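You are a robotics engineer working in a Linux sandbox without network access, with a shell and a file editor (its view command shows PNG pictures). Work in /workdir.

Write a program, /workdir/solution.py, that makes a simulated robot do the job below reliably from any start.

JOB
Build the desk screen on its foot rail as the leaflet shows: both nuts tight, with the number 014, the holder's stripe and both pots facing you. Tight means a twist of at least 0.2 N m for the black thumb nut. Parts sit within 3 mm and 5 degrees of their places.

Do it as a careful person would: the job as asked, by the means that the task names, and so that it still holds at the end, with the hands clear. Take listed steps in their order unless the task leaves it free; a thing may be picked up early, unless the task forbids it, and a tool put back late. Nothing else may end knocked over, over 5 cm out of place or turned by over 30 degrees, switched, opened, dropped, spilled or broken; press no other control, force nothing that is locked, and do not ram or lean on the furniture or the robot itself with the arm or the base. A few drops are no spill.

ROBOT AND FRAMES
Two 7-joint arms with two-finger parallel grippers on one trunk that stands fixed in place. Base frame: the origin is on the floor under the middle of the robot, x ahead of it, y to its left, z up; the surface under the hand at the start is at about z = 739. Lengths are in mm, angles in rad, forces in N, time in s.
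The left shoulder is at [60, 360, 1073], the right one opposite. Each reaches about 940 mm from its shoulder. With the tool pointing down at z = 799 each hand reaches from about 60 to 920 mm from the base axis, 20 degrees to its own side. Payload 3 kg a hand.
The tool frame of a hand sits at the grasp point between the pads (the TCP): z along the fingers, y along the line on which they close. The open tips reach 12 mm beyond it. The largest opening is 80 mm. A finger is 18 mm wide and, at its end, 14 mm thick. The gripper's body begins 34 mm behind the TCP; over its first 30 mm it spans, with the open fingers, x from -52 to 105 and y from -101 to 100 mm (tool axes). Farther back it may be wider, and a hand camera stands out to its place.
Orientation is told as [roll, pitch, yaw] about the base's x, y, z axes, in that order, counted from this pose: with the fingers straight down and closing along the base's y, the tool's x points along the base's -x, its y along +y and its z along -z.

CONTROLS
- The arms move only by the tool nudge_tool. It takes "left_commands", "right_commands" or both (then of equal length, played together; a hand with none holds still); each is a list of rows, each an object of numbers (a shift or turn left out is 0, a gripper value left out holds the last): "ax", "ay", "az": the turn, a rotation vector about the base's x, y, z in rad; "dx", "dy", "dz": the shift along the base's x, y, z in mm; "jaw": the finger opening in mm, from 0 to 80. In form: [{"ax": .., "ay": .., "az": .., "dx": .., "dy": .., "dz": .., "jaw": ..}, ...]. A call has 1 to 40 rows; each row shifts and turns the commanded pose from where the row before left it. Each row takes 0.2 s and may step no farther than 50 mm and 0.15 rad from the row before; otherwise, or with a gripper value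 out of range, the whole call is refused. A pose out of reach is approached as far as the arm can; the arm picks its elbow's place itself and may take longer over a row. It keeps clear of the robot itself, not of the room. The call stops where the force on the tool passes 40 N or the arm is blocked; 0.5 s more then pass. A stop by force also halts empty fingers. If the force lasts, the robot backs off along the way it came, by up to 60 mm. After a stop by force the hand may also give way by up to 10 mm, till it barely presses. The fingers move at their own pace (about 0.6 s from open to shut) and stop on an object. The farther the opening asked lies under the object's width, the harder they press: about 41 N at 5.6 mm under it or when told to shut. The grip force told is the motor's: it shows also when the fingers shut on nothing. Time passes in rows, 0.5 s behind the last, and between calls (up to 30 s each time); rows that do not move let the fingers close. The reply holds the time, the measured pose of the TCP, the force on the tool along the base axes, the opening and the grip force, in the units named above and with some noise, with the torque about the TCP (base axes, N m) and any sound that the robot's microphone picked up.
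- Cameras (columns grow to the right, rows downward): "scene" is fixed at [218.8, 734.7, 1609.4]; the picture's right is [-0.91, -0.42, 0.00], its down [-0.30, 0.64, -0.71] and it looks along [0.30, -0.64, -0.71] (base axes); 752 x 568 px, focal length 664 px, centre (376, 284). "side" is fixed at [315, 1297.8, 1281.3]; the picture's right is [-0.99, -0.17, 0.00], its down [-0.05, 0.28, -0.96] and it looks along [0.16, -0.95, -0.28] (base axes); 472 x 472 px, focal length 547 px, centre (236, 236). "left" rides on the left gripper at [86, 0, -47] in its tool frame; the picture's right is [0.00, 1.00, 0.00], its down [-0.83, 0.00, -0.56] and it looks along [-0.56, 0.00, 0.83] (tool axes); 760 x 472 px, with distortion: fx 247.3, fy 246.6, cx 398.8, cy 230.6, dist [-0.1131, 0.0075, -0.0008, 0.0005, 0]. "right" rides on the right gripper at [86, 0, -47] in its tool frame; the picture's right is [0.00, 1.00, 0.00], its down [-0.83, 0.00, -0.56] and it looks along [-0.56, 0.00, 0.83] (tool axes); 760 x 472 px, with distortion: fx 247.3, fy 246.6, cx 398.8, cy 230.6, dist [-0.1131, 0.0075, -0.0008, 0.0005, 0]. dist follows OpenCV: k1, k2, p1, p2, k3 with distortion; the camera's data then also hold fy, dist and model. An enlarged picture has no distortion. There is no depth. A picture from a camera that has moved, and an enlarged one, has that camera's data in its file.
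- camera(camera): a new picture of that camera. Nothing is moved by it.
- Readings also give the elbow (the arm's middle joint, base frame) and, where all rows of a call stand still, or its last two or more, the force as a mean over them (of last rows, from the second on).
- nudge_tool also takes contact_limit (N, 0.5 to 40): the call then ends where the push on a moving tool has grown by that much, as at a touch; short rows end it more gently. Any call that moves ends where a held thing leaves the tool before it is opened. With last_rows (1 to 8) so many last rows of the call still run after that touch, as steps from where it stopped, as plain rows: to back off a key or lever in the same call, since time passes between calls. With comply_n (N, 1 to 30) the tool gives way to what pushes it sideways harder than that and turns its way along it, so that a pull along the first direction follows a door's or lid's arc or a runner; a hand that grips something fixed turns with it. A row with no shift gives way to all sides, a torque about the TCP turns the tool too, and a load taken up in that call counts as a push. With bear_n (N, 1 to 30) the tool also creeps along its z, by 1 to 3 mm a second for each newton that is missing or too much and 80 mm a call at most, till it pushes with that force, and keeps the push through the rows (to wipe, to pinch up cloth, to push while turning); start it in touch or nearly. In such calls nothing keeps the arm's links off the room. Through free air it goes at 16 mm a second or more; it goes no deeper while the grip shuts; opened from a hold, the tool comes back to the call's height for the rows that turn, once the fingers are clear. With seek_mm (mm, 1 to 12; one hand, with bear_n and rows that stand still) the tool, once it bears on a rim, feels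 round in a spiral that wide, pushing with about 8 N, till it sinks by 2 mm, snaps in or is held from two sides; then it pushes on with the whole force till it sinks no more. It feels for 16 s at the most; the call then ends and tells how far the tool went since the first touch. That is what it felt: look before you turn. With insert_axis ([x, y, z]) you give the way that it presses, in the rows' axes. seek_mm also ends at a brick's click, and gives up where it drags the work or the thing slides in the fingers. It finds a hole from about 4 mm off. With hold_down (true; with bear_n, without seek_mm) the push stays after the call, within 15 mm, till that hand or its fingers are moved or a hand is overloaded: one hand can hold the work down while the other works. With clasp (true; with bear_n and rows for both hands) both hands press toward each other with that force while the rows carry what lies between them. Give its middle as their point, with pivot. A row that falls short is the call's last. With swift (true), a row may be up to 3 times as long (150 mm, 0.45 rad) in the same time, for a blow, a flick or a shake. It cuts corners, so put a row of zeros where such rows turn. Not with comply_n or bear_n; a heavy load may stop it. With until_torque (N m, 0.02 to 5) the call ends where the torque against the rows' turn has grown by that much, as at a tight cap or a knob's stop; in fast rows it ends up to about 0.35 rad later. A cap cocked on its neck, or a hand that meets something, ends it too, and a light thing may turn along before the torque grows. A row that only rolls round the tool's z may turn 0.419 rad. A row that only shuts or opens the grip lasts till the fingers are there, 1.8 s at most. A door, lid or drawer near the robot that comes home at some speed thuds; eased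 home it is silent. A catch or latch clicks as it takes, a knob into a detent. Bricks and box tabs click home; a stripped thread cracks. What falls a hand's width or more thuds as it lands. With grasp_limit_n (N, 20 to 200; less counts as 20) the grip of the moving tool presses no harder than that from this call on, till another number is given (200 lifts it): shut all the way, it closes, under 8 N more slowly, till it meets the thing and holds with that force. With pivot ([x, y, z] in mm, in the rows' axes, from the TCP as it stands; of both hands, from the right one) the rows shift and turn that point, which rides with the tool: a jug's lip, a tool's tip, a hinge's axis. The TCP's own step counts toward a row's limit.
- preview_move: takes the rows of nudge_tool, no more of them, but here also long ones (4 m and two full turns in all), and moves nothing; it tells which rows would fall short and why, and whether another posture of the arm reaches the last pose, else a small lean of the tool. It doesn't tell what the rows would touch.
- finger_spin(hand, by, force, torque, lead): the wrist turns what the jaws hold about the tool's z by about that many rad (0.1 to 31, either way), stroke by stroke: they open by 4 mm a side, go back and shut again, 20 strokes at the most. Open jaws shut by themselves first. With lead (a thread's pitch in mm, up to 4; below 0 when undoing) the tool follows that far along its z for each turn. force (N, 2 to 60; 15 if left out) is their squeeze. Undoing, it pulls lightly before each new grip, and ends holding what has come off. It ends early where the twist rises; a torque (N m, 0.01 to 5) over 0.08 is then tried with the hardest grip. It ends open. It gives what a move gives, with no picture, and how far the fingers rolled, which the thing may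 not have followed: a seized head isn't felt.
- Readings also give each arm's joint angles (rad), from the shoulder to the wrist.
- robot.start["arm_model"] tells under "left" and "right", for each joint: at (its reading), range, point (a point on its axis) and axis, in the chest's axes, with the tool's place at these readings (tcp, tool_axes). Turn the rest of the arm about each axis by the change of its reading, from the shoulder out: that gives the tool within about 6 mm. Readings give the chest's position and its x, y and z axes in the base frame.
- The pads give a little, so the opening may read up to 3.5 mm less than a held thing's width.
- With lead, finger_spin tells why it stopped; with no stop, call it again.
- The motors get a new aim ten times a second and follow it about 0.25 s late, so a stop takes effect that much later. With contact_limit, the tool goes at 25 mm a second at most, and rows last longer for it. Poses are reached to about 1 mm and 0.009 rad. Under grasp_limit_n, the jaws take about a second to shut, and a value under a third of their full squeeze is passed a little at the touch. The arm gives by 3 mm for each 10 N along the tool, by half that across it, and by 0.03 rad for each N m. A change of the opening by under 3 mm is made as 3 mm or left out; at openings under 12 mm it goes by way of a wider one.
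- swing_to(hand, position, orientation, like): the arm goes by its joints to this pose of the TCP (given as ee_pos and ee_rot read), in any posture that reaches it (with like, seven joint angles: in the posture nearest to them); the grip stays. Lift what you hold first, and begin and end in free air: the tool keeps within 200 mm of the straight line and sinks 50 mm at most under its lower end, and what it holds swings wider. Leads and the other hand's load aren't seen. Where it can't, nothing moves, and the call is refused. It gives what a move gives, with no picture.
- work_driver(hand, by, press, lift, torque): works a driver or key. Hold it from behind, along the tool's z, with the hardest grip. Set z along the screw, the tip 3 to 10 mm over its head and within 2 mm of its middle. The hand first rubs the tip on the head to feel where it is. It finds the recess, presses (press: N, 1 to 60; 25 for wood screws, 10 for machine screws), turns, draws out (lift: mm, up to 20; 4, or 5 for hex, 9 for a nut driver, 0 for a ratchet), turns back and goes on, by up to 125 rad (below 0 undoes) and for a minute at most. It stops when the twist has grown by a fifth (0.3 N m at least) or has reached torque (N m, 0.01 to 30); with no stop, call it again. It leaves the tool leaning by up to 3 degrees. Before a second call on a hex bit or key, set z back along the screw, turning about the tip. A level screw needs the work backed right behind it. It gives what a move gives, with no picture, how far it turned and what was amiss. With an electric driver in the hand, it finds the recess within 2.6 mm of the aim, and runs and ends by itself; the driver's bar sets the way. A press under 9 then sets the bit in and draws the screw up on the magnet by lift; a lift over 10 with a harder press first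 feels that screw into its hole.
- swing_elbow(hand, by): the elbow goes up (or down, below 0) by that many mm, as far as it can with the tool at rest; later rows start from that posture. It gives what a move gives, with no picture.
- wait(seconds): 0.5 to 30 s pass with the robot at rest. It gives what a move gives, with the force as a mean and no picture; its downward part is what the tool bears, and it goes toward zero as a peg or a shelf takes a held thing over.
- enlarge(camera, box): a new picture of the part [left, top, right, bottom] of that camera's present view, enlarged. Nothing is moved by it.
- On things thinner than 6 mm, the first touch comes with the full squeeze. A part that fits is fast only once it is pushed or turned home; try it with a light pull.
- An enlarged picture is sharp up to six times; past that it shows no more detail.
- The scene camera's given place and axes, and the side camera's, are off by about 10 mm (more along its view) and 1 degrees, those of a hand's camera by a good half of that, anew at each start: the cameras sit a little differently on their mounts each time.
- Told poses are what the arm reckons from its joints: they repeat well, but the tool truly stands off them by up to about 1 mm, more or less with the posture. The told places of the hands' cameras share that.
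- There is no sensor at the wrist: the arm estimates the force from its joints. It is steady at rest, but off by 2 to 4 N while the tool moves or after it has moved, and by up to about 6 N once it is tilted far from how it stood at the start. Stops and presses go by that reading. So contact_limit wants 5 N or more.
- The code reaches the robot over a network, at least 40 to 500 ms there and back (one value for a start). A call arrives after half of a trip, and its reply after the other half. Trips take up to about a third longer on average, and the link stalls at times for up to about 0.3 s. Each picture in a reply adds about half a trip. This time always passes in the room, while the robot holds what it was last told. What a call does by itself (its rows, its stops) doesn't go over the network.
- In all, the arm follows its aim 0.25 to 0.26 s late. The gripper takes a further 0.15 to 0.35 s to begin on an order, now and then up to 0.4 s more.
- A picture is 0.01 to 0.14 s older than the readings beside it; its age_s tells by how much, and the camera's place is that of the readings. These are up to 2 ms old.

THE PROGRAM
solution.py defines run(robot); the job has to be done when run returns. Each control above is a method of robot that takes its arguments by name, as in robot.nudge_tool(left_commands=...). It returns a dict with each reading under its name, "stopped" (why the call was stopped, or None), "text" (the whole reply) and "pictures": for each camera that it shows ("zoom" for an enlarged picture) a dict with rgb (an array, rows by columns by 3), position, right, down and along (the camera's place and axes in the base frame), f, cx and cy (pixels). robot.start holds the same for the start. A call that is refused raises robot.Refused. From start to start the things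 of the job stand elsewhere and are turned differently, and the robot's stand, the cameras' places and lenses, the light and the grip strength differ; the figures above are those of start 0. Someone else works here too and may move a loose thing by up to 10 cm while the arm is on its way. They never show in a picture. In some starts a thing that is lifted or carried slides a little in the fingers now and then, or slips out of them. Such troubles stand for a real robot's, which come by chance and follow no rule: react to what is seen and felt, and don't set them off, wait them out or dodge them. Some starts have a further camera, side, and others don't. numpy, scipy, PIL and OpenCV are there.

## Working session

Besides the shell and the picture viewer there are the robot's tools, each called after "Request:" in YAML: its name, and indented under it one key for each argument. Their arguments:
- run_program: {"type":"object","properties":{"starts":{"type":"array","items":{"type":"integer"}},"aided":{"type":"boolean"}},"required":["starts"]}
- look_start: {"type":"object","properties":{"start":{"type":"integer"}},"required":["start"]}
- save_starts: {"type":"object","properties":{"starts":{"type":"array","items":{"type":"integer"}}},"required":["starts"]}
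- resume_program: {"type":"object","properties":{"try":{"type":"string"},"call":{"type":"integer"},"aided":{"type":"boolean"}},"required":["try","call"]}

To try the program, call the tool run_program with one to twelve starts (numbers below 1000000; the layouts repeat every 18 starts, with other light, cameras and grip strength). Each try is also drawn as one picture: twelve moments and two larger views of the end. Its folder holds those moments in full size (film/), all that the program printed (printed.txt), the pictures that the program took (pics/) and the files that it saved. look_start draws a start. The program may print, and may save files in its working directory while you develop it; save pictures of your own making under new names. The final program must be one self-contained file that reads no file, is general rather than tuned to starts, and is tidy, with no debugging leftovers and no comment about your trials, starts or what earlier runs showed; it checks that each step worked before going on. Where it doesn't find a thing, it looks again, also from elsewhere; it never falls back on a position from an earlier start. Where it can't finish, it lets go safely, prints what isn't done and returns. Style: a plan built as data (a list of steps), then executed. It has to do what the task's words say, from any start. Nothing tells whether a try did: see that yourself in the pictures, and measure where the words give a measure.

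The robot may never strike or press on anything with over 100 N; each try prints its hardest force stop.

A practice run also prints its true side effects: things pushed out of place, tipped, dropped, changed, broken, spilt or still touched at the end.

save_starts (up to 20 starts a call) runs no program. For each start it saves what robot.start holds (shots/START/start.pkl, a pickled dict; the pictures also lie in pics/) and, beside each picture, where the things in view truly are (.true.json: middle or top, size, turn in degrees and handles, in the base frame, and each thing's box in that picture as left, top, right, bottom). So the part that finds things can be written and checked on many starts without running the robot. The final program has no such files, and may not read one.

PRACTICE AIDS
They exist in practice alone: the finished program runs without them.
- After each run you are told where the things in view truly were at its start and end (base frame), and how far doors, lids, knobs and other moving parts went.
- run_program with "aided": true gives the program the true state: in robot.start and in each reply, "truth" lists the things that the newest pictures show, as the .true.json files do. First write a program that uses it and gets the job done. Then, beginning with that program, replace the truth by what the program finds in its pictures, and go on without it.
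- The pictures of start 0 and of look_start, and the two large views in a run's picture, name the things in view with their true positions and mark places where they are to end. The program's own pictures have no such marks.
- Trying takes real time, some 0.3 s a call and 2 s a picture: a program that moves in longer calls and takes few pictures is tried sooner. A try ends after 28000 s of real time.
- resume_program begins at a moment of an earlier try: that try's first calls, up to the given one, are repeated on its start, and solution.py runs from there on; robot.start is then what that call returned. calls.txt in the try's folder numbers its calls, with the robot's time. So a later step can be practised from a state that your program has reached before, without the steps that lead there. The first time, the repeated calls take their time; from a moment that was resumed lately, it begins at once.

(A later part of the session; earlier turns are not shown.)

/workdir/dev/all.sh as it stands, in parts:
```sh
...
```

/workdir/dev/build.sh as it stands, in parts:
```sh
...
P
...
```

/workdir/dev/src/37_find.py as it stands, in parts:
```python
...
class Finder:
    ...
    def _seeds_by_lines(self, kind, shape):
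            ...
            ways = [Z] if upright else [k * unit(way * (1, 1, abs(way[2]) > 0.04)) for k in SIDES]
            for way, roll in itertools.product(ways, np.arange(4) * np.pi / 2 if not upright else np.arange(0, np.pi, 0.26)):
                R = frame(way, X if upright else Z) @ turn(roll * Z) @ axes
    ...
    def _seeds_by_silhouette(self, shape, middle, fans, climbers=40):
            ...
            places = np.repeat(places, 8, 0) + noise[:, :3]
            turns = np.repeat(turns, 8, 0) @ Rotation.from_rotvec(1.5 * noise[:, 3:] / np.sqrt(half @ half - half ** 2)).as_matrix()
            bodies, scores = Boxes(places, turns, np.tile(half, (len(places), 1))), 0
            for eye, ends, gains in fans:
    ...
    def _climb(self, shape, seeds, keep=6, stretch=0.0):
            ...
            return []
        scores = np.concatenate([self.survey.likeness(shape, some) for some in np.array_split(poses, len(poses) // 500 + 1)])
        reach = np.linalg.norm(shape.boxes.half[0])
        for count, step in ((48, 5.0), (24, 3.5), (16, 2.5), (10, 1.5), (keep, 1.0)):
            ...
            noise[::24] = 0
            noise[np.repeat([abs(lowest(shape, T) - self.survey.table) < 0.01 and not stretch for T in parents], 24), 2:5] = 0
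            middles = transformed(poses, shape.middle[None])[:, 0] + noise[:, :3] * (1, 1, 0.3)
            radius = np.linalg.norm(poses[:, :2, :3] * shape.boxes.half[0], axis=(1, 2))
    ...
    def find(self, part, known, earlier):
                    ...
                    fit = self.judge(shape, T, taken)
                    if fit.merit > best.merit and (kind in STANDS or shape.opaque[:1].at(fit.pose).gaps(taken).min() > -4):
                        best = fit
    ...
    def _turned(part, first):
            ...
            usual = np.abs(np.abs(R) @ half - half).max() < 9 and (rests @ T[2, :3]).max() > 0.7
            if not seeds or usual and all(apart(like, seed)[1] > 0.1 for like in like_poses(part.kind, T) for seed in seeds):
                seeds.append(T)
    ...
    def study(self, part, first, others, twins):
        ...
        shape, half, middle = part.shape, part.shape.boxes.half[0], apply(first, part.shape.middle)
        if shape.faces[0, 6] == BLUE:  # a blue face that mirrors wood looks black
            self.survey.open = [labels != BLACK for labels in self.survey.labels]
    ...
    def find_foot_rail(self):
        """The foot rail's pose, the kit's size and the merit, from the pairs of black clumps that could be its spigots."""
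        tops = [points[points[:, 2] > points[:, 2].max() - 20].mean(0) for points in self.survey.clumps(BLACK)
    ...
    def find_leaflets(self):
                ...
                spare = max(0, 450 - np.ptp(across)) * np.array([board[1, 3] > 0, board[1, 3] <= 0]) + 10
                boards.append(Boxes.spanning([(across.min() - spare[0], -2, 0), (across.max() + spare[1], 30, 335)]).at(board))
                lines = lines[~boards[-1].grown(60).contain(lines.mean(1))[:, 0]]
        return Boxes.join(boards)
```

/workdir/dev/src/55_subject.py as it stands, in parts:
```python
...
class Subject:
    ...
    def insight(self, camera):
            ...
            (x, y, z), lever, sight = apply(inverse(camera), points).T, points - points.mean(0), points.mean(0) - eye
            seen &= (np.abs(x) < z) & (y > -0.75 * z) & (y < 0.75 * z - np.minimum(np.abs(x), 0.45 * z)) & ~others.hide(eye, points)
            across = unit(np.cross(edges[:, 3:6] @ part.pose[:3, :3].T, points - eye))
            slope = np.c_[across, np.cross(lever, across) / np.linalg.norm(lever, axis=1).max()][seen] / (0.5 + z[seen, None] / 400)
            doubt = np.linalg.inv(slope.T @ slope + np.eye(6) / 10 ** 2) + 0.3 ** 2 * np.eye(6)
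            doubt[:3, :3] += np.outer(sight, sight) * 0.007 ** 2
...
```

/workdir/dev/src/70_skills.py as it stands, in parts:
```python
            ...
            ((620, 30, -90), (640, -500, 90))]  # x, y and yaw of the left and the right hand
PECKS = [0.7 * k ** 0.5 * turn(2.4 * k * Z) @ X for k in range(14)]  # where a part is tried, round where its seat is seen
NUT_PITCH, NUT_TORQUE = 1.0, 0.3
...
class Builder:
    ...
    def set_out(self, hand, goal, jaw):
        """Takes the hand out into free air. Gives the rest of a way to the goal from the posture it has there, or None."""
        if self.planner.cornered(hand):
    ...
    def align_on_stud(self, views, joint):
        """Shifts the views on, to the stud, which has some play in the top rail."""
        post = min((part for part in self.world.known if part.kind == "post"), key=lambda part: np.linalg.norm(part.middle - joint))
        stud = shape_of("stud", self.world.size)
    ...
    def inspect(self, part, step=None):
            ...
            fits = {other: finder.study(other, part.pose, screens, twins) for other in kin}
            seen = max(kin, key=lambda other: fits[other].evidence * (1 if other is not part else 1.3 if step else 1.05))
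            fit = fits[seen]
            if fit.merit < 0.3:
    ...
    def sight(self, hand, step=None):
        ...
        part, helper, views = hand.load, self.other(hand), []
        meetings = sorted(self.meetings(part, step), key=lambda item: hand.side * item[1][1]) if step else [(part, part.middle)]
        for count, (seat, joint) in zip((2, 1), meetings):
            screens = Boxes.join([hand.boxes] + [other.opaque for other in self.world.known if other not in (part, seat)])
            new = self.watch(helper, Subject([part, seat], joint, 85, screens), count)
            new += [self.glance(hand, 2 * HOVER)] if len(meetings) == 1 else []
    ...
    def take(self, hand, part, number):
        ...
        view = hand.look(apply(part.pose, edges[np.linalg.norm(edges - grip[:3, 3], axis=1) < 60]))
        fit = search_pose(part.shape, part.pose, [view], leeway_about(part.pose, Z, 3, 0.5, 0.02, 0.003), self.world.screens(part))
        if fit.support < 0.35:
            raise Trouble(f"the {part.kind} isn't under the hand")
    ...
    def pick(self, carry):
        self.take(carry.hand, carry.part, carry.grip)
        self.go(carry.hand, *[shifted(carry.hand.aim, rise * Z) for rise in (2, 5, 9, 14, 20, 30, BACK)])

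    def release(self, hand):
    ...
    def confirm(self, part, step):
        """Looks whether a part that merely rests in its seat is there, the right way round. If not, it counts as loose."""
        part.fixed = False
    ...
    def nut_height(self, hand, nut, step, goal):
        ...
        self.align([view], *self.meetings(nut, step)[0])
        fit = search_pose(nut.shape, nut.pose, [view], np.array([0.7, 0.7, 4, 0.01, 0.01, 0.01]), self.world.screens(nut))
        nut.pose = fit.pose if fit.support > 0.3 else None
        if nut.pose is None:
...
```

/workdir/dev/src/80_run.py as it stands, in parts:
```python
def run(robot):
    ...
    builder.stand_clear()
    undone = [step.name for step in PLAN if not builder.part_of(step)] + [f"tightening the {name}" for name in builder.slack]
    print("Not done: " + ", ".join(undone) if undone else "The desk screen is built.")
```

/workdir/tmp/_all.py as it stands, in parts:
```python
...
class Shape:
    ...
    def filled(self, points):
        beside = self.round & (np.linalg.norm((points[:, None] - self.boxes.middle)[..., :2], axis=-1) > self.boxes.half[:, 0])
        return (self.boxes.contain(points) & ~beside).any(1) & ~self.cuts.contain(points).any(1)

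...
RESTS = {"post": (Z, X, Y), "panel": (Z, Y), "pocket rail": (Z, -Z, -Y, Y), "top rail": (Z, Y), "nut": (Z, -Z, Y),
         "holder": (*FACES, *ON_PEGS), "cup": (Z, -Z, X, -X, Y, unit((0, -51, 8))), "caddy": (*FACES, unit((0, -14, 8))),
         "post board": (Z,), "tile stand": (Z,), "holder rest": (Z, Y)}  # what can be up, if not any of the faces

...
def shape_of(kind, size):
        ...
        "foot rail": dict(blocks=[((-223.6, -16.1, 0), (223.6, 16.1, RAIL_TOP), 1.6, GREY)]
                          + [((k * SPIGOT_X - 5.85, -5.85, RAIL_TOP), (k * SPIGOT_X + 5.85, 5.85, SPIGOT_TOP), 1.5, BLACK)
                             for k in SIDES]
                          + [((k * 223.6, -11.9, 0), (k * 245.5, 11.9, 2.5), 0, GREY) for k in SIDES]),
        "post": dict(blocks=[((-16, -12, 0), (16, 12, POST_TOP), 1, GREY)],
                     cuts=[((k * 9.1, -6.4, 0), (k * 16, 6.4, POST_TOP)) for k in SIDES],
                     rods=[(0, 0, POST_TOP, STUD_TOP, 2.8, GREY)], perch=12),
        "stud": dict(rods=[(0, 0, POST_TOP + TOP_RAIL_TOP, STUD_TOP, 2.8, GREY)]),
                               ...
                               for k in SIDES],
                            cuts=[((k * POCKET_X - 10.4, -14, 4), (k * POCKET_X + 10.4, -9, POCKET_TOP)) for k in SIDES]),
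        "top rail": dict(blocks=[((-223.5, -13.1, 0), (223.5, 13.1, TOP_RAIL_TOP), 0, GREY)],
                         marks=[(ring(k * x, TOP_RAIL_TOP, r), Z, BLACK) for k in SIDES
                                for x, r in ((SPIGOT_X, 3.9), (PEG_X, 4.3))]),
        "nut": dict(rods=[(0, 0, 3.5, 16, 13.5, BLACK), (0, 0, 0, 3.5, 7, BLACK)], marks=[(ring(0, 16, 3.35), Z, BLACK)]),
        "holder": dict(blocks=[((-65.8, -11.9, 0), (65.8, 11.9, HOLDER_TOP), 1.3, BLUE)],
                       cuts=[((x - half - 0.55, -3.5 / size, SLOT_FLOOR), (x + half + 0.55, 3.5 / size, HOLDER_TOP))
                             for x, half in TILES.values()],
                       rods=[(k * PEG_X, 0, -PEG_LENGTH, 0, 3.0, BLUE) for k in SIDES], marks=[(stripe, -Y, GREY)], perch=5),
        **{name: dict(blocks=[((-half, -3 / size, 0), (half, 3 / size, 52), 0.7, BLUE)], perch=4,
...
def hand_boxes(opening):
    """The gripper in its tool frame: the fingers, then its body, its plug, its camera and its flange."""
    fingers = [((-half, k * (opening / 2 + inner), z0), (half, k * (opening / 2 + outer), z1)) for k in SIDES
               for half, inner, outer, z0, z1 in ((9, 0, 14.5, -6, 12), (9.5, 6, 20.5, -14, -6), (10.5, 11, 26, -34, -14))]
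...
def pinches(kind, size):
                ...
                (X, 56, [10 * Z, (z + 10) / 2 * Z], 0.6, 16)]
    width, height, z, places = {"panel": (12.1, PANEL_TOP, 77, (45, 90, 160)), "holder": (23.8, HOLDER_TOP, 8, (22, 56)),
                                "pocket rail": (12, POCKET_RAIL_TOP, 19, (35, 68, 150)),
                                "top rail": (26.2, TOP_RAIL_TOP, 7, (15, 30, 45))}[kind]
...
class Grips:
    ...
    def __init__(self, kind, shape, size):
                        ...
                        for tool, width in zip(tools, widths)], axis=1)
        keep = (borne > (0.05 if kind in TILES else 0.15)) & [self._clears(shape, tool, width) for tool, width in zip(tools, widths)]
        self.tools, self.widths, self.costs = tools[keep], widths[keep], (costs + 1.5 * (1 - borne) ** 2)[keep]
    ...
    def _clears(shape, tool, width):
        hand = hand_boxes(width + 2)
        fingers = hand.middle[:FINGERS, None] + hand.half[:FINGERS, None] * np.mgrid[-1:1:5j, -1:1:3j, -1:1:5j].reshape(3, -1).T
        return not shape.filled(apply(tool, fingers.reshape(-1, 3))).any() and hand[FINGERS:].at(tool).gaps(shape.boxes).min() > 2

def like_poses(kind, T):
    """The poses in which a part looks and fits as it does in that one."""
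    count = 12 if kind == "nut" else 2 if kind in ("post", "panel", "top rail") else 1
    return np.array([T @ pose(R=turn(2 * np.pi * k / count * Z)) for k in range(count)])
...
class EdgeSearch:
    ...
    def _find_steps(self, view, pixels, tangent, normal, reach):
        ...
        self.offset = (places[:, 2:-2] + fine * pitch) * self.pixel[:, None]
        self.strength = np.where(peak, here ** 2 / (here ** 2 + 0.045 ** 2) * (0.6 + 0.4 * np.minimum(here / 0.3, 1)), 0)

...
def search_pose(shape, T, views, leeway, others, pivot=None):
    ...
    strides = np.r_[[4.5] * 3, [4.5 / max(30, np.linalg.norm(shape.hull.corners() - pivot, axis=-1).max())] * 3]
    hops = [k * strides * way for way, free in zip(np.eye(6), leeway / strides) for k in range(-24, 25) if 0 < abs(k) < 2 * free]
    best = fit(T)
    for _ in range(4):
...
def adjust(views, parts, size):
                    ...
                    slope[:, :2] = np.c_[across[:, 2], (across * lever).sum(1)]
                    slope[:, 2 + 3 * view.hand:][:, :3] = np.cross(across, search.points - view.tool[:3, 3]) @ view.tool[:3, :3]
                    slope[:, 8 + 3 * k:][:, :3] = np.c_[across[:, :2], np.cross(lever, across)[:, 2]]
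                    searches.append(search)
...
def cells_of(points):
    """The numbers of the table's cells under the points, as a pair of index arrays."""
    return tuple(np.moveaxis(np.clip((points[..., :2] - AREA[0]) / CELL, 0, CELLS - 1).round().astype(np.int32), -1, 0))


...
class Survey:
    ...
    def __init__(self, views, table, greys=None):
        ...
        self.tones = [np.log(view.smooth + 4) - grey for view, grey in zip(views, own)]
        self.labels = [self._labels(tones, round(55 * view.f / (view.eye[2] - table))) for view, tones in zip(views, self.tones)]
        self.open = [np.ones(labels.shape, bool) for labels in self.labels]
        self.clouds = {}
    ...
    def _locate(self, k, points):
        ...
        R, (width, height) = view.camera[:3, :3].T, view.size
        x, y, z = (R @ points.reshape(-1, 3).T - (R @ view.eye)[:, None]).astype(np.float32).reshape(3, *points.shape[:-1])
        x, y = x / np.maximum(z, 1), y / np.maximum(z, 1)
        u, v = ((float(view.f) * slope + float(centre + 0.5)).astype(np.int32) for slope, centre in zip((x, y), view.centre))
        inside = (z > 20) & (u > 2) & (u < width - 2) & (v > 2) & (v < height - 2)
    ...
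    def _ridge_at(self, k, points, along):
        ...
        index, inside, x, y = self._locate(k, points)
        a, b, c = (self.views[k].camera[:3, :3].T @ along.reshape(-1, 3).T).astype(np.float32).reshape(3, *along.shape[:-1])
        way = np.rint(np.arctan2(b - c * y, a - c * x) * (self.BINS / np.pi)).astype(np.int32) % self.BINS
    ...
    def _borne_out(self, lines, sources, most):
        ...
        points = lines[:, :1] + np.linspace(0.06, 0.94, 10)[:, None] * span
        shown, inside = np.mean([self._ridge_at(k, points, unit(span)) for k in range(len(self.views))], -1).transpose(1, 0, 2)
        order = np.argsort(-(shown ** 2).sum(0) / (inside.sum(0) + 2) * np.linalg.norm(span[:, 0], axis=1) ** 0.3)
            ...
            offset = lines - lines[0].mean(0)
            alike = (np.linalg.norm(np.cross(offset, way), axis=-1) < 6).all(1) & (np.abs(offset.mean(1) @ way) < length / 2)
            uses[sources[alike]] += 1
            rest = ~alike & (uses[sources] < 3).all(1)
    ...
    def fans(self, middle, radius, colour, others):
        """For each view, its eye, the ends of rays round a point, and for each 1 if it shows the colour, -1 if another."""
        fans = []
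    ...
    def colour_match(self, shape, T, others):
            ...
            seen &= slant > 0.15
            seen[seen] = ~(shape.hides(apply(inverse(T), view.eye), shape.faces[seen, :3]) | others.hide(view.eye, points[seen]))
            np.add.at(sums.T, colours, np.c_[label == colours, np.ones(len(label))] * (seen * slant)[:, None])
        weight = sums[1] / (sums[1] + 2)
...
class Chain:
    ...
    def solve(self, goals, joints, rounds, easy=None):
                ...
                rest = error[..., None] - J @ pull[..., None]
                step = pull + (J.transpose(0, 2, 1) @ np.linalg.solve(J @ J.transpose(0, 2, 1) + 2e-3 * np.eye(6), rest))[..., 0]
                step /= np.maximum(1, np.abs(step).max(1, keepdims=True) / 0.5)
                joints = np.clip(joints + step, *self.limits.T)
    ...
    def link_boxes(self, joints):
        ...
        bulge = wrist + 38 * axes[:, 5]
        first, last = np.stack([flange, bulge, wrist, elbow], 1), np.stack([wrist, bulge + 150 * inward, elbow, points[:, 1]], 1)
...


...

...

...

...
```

```bash
cd /workdir/dev; python3 - <<'E'
from ed import *
sub('20','''        beside = self.round & (np.linalg.norm((points[:, None] - self.boxes.middle)[..., :2], axis=-1) > self.boxes.half[:, 0])
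''','''        off_axis = np.linalg.norm((points[:, None] - self.boxes.middle)[..., :2], axis=-1)
        beside = self.round & (off_axis > self.boxes.half[:, 0])
''')
sub('27','''        keep = (borne > (0.05 if kind in TILES else 0.15)) & [self._clears''','''        keep = borne > (0.05 if kind in TILES else 0.15)
        keep &= [self._clears''')
span('27','        hand = hand_boxes(width + 2)\n','\n\ndef like_poses','''        hand, grid = hand_boxes(width + 2), np.mgrid[-1:1:5j, -1:1:3j, -1:1:5j].reshape(3, -1).T
        fingers = (hand.middle[:FINGERS, None] + hand.half[:FINGERS, None] * grid).reshape(-1, 3)
        return not shape.filled(apply(tool, fingers)).any() and hand[FINGERS:].at(tool).gaps(shape.boxes).min() > 2
''')
sub('30','''        self.strength = np.where(peak, here ** 2 / (here ** 2 + 0.045 ** 2) * (0.6 + 0.4 * np.minimum(here / 0.3, 1)), 0)''','''        strength = here ** 2 / (here ** 2 + 0.045 ** 2) * (0.6 + 0.4 * np.minimum(here / 0.3, 1))
        self.strength = np.where(peak, strength, 0)''')
sub('30','''                    slope[:, 2 + 3 * view.hand:][:, :3] = np.cross(across, search.points - view.tool[:3, 3]) @ view.tool[:3, :3]
''','''                    tilt = np.cross(across, search.points - view.tool[:3, 3]) @ view.tool[:3, :3]
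                    slope[:, 2 + 3 * view.hand:][:, :3] = tilt
''')
sub('35','''        x, y, z = (R @ points.reshape(-1, 3).T - (R @ view.eye)[:, None]).astype''','''        local = R @ points.reshape(-1, 3).T - (R @ view.eye)[:, None]
        x, y, z = local.astype''')
sub('35','''        a, b, c = (self.views[k].camera[:3, :3].T @ along.reshape(-1, 3).T).astype''','''        local = self.views[k].camera[:3, :3].T @ along.reshape(-1, 3).T
        a, b, c = local.astype''')
sub('35','''        shown, inside = np.mean([self._ridge_at(k, points, unit(span)) for k in range(len(self.views))], -1)''','''        ridges = [self._ridge_at(k, points, unit(span)) for k in range(len(self.views))]
        shown, inside = np.mean(ridges, -1)''')
sub('35','''< 6).all(1) & (np.abs(offset.mean(1) @ way) < length / 2)''','''< 6).all(1)
            alike &= np.abs(offset.mean(1) @ way) < length / 2''')
sub('35','For each view, its eye, the ends of rays round a point, and for each 1 if it shows the colour, -1 if another.','For each view: its eye, the ends of rays round a point, and which show the colour (1) or another (-1).')
sub('35','''            seen[seen] = ~(shape.hides(apply(inverse(T), view.eye), shape.faces[seen, :3]) | others.hide(view.eye, points[seen]))
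''','''            seen[seen] = ~shape.hides(apply(inverse(T), view.eye), shape.faces[seen, :3])
            seen[seen] = ~others.hide(view.eye, points[seen])
''')
sub('37','''            for way, roll in itertools.product(ways, np.arange(4) * np.pi / 2 if not upright else np.arange(0, np.pi, 0.26)):''','''            rolls = np.arange(0, np.pi, 0.26) if upright else np.arange(4) * np.pi / 2
            for way, roll in itertools.product(ways, rolls):''')
sub('37','''            turns = np.repeat(turns, 8, 0) @ Rotation.from_rotvec(1.5 * noise[:, 3:] / np.sqrt(half @ half - half ** 2)).as_matrix()
''','''            jolts = Rotation.from_rotvec(1.5 * noise[:, 3:] / np.sqrt(half @ half - half ** 2)).as_matrix()
            turns = np.repeat(turns, 8, 0) @ jolts
''')
sub('37','''        scores = np.concatenate([self.survey.likeness(shape, some) for some in np.array_split(poses, len(poses) // 500 + 1)])
''','''        batches = np.array_split(poses, len(poses) // 500 + 1)
        scores = np.concatenate([self.survey.likeness(shape, batch) for batch in batches])
''')
sub('37','''            noise[np.repeat([abs(lowest(shape, T) - self.survey.table) < 0.01 and not stretch for T in parents], 24), 2:5] = 0
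''','''            flat = [abs(lowest(shape, T) - self.survey.table) < 0.01 and not stretch for T in parents]
            noise[np.repeat(flat, 24), 2:5] = 0
''')
sub('37','''                    if fit.merit > best.merit and (kind in STANDS or shape.opaque[:1].at(fit.pose).gaps(taken).min() > -4):''','''                    free = kind in STANDS or shape.opaque[:1].at(fit.pose).gaps(taken).min() > -4
                    if free and fit.merit > best.merit:''')
sub('37','''            if not seeds or usual and all(apart(like, seed)[1] > 0.1 for like in like_poses(part.kind, T) for seed in seeds):''','''            new = all(apart(like, seed)[1] > 0.1 for like in like_poses(part.kind, T) for seed in seeds)
            if not seeds or usual and new:''')
sub('37',"from the pairs of black clumps that could be its spigots.","from black clumps that could be its spigots.")
sub('37','''                boards.append(Boxes.spanning([(across.min() - spare[0], -2, 0), (across.max() + spare[1], 30, 335)]).at(board))
''','''                corners = (across.min() - spare[0], -2, 0), (across.max() + spare[1], 30, 335)
                boards.append(Boxes.spanning(corners).at(board))
''')
sub('40','''                step = pull + (J.transpose(0, 2, 1) @ np.linalg.solve(J @ J.transpose(0, 2, 1) + 2e-3 * np.eye(6), rest))[..., 0]
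''','''                Jt = J.transpose(0, 2, 1)
                step = pull + (Jt @ np.linalg.solve(J @ Jt + 2e-3 * np.eye(6), rest))[..., 0]
''')
sub('40','''        first, last = np.stack([flange, bulge, wrist, elbow], 1), np.stack(''','''        first = np.stack([flange, bulge, wrist, elbow], 1)
        last = np.stack(''')
sub('40','''        self.load = self.grip = self.grasp = None  # the part it holds, the grip's number, the tool's pose in the part's frame
''','''        self.load = None   # the part it holds
        self.grip = None   # the number of that grip
        self.grasp = None  # the tool's pose in that part's frame
''')
sub('40','''        shifts = np.array(list(itertools.product(np.arange(-14, 15, 3.5), np.arange(-14, 15, 3.5), np.arange(-30, 31, 5))))
''','''        shifts = np.mgrid[-14:15:3.5, -14:15:3.5, -30:31:5].reshape(3, -1).T
''')
sub('50','''fit.merit > (0.1 if part.kind in TILES else 0.28 if part.kind in STANDS else 0.24 if part.kind in LONG else 0.16):''','''fit.merit > LEAST_MERIT.get(part.kind, 0.16):''')
sub('50','''looked for
''','''looked for
LEAST_MERIT = {**dict.fromkeys(TILES, 0.1), **dict.fromkeys(LONG, 0.24), **dict.fromkeys(STANDS, 0.28)}
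''')
sub('55','''0.45 * z)) & ~others.hide(eye, points)''','''0.45 * z))
            seen &= ~others.hide(eye, points)''')
sub('55','''.max()][seen] / (0.5 + z[seen, None] / 400)''','''.max()][seen]
            slope /= 0.5 + z[seen, None] / 400''')
sub('60','  # gripped this far off its middle, it may turn in the pads','  # held this far off its middle, it may sag')
sub('60','''        return part.kind == step.kind and any(max(np.divide(apart(T @ middle, self.place_of(step) @ middle), (4.2, 0.13))) < slack
''','''        place = self.place_of(step) @ middle
        return part.kind == step.kind and any(max(np.divide(apart(T @ middle, place), (4.2, 0.13))) < slack
''')
sub('60',"with each hand and grip; endless where it can't be done.","with each hand and grip; endless if impossible.")
sub('60','''                          hands_at(shifted(tools, rise * Z), grips.widths[g]).gaps(solid, 25.0)).reshape(-1, FINGERS + 4)
''','''                          hands_at(shifted(tools, rise * Z), grips.widths[g]).gaps(solid, 25.0))
        gaps = gaps.reshape(-1, FINGERS + 4)
''')
sub('60','''        blocked = part.shape.boxes.at([shifted(place, up * Z) for up in np.linspace(0, rise, 6)]).gaps(others).min() < 1.5
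''','''        descent = part.shape.boxes.at([shifted(place, up * Z) for up in np.linspace(0, rise, 6)])
        blocked = descent.gaps(others).min() < 1.5
''')
sub('60','''Boxes.join([self.built(PLAN), world.leaflets] + [other.boxes for other in world.known if other is not part])''','''Boxes.join([self.built(PLAN), world.leaflets]
                            + [other.boxes for other in world.known if other is not part])''')
sub('60','''        places, ends = like_poses(part.kind, self.place_of(step)), self.rate_seat(''','''        places = like_poses(part.kind, self.place_of(step))
        ends = self.rate_seat(''')
sub('60','''            costs += np.where(room > 0.2, 2 * self._failures(hand, poses @ grasp, 80) - 3 * np.minimum(room, 0.6), np.inf)
''','''            cost = 2 * self._failures(hand, poses @ grasp, 80) - 3 * np.minimum(room, 0.6)
            costs += np.where(room > 0.2, cost, np.inf)
''')
sub('60',"Free shifts of the part over the table to where it can be gripped even if it turns a little, the best first.","Free shifts of the part to where it can be gripped even if it turns a little, the best first.")
sub('60',"and a shift that draws the part into the open.","and a shift that draws it into the open.")
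sub('60','''        return Boxes.join([world, world[0].grown(28)] + [other.boxes.grown(25) for other in self.hands if other is not hand])
''','''        arms = [other.boxes.grown(25) for other in self.hands if other is not hand]
        return Boxes.join([world, world[0].grown(28), *arms])
''')
sub('60','''            detours = self.random.normal(size=(150, 7)) * np.outer(np.linspace(0.2, 0.7, 150), (1, 1, 0.5, 1, 0.5, 0.7, 0))
''','''            spread = np.outer(np.linspace(0.2, 0.7, 150), (1, 1, 0.5, 1, 0.5, 0.7, 0))
            detours = self.random.normal(size=spread.shape) * spread
''')
sub('60','''                        self._clearance(hand, tools[::n], postures[::n], obstacles, opening).min() > margin - 4 for n in (7, 1)):''','''                        self._clearance(hand, tools[::n], postures[::n], obstacles, opening).min() > margin - 4
                        for n in (7, 1)):''')
sub('60','''        tools = []
        for yaw, dip, distance in itertools.product(np.arange(-7, 9) * np.pi / 8, np.linspace(0.15, 1.2, 5), (190, 270, 370, 500)):''','''        tools, yaws = [], np.arange(-7, 9) * np.pi / 8
        for yaw, dip, distance in itertools.product(yaws, np.linspace(0.15, 1.2, 5), (190, 270, 370, 500)):''')
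sub('60','''for view in earlier]) + self.random.uniform(0, 0.1, len(tools))''','''for view in earlier])
        score += self.random.uniform(0, 0.1, len(tools))''')
sub('70','# where a part is tried, round where its seat is seen','# where a part is tried, round its seat')
sub('70',"Takes the hand out into free air. Gives the rest of a way to the goal from the posture it has there, or None.","Takes the hand out into free air. Gives the rest of a way to the goal from its posture there, or None.")
sub('70','''        post = min((part for part in self.world.known if part.kind == "post"), key=''','''        posts = [part for part in self.world.known if part.kind == "post"]
        post = min(posts, key=''')
sub('70','''            seen = max(kin, key=lambda other: fits[other].evidence * (1 if other is not part else 1.3 if step else 1.05))
''','''            trust = 1.3 if step else 1.05
            seen = max(kin, key=lambda other: fits[other].evidence * (trust if other is part else 1))
''')
sub('70','''        meetings = sorted(self.meetings(part, step), key=lambda item: hand.side * item[1][1]) if step else [(part, part.middle)]
''','''        meetings = self.meetings(part, step) if step else [(part, part.middle)]
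        meetings.sort(key=lambda item: hand.side * item[1][1])
''')
sub('70','''            screens = Boxes.join([hand.boxes] + [other.opaque for other in self.world.known if other not in (part, seat)])
''','''            others = [other.opaque for other in self.world.known if other not in (part, seat)]
            screens = Boxes.join([hand.boxes, *others])
''')
sub('70','''        fit = search_pose(part.shape, part.pose, [view], leeway_about(part.pose, Z, 3, 0.5, 0.02, 0.003), self.world.screens(part))
''','''        leeway = leeway_about(part.pose, Z, 3, 0.5, 0.02, 0.003)
        fit = search_pose(part.shape, part.pose, [view], leeway, self.world.screens(part))
''')
sub('70',"the right way round. If not, it counts as loose.","the right way round. If not, it is loose.")
sub('70','''        fit = search_pose(nut.shape, nut.pose, [view], np.array([0.7, 0.7, 4, 0.01, 0.01, 0.01]), self.world.screens(nut))
''','''        leeway = np.array([0.7, 0.7, 4, 0.01, 0.01, 0.01])
        fit = search_pose(nut.shape, nut.pose, [view], leeway, self.world.screens(nut))
''')
sub('80',''' + [f"tightening''','''
    undone += [f"tightening''')
sub('25','''unit((0, -51, 8))), "caddy"''','''unit((0, -51, 8))),
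         "caddy"''')
sub('25','''5.85, SPIGOT_TOP), 1.5, BLACK)
                             for k in SIDES]''','''5.85, SPIGOT_TOP),
                              1.5, BLACK) for k in SIDES]''')
sub('25','''-9, POCKET_TOP)) for k in SIDES]),''','''-9, POCKET_TOP))
                                  for k in SIDES]),''')
sub('25','''7, BLACK)], marks=''','''7, BLACK)],
                    marks=''')
sub('25','''for k in SIDES], marks=[(stripe''','''for k in SIDES],
                       marks=[(stripe''')
sub('27','''(45, 90, 160)), "holder"''','''(45, 90, 160)),
                                "holder"''')
sub('30','''leeway / strides) for k in range''','''leeway / strides)
            for k in range''')
sub('35','''- table))) for view, tones''','''- table)))
                       for view, tones''')
sub('35','''.astype(np.int32) for slope, centre''','''.astype(np.int32)
                for slope, centre''')
sub('60','''.all((1, 2)) for culprit''','''.all((1, 2))
                   for culprit''')
sub('60','''OPEN, BACK)]) for arm''','''OPEN, BACK)])
                           for arm''')
sub('60','''rise * Z) for share in (0, 0.3''','''rise * Z)
                                   for share in (0, 0.3''')
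sub('60','''.grown(2)])) for steps''','''.grown(2)]))
                     for steps''')
E
awk 'length($0)>120{print FILENAME":"FNR": "$0}' src/*; ./all.sh fake.py "5 10" "16 2" | tail -20; ./all.sh det.py "0" "7" | cut -c1-250 | tail
```

```text
src/27_grips.py:15:                for half, inner, outer, z0, z1 in ((9, 0, 14.5, -6, 12), (9.5, 6, 20.5, -14, -6), (10.5, 11, 26, -34, -14))]
src/37_find.py:150:         fits = [fit_pose(shape, fit.pose, [view], 3.5, (2, 2, 2, 0.01, 0.01, 0.01), others) for view in self.survey.views]
src/37_find.py:174:         fans = [] if part.kind in LONG else self.survey.fans(middle, np.linalg.norm(half) + 15, shape.faces[0, 6], others)
  cpu 53 sim 1588 swings 323
LAYOUT 10
  caddy       caddy       r w55 tilt 45>45 at [ 0. 11. 29.] cost 15.0 to [ 426. -501.] up [0. 0. 1.]
  right post  post        r w31 tilt 23>68 at [  0.   6. 148.] cost 13.5 SEAT
  top rail    top rail    r w26 tilt 23>23 at [-30.   0.  17.] cost 18.8 to [ 781. -511.] up [0. 0. 1.]
  cpu 77 sim 1582 swings 314
LAYOUT 16
  left post   post        r w22 tilt 45>45 at [ -4.   0. 182.] cost 8.1 SEAT
  right post  post        r w22 tilt 22>23 at [ 3.  0. 54.] cost 18.9 to [ 563. -486.] up [1. 0. 0.]
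  right post  post        r w22 tilt 23>68 at [  3.   0. 181.] cost 11.3 SEAT
  right nut   nut         l w25 tilt 23>23 at [ 1. -1. 18.] cost 13.6 to [485. 299.] up [0. 0. 1.]
  caddy       caddy       r w52 tilt 28>28 at [  0. -10.  28.] cost 8.7 SEAT
  cpu 67 sim 1530 swings 308
LAYOUT 2
  right post  post        r w30 tilt 23>68 at [  0.   7. 103.] cost 15.8 to [ 746. -288.] up [0. 0. 1.]
  holder      holder      r w15 tilt 0>0 at [-0.  5.  7.] cost 27.6 to [ 425. -283.] up [0. 1. 0.]
  holder      holder      r w15 tilt 23>68 at [-53.   7.   7.] cost 19.3 to [452. -28.] up [-1.  0.  0.]
  holder      holder      l w22 tilt 68>23 at [-21.   0.  17.] cost 9.3 SEAT
  caddy       caddy       r w52 tilt 28>28 at [  0. -10.  28.] cost 8.9 SEAT
  cpu 66 sim 1607 swings 326
0 ds -0.001 dz 0.0 |  tol:35 pol:42 nut:56 nut:53 cup:42 cay:30 pal:45 pal:48 pot:42 pot:39 hor:33 ti4:32 ti0:25 ti1:23 pod:39 tid:43 hot:21[NONE] leaf 1 t 22
7 ds -0.001 dz 0.2 |  tol:50 pol:48 nut:60 nut:57 cup:33 cay:38 pal:64 pal:71 pot:53 pot:48 hor:65 ti4:32 ti0:28 ti1:22 pod:41 tid:50 hot:30 leaf 1 t 25
```

```bash
cd /workdir/dev; python3 - <<'E'
from ed import *
sub('27','''    fingers = [((-half''','''    pieces = (9, 0, 14.5, -6, 12), (9.5, 6, 20.5, -14, -6), (10.5, 11, 26, -34, -14)
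    fingers = [((-half''')
sub('27','in ((9, 0, 14.5, -6, 12), (9.5, 6, 20.5, -14, -6), (10.5, 11, 26, -34, -14))]','in pieces]')
sub('37','0.01), others) for view in self.survey.views]','0.01), others)\n                for view in self.survey.views]')
sub('37','''        if shape.faces[0, 6] == BLUE:''','''        colour = shape.faces[0, 6]
        if colour == BLUE:''')
sub('37','+ 15, shape.faces[0, 6], others)','+ 15, colour, others)')
E
awk 'length($0)>120' src/* | wc -l; ./build.sh hooks.py ../tmp/opt.py; df -h /workdir | tail -1
```

```text
0
2666 /workdir/solution.py
/dev/vda        252G   14G   68G  18% /
```

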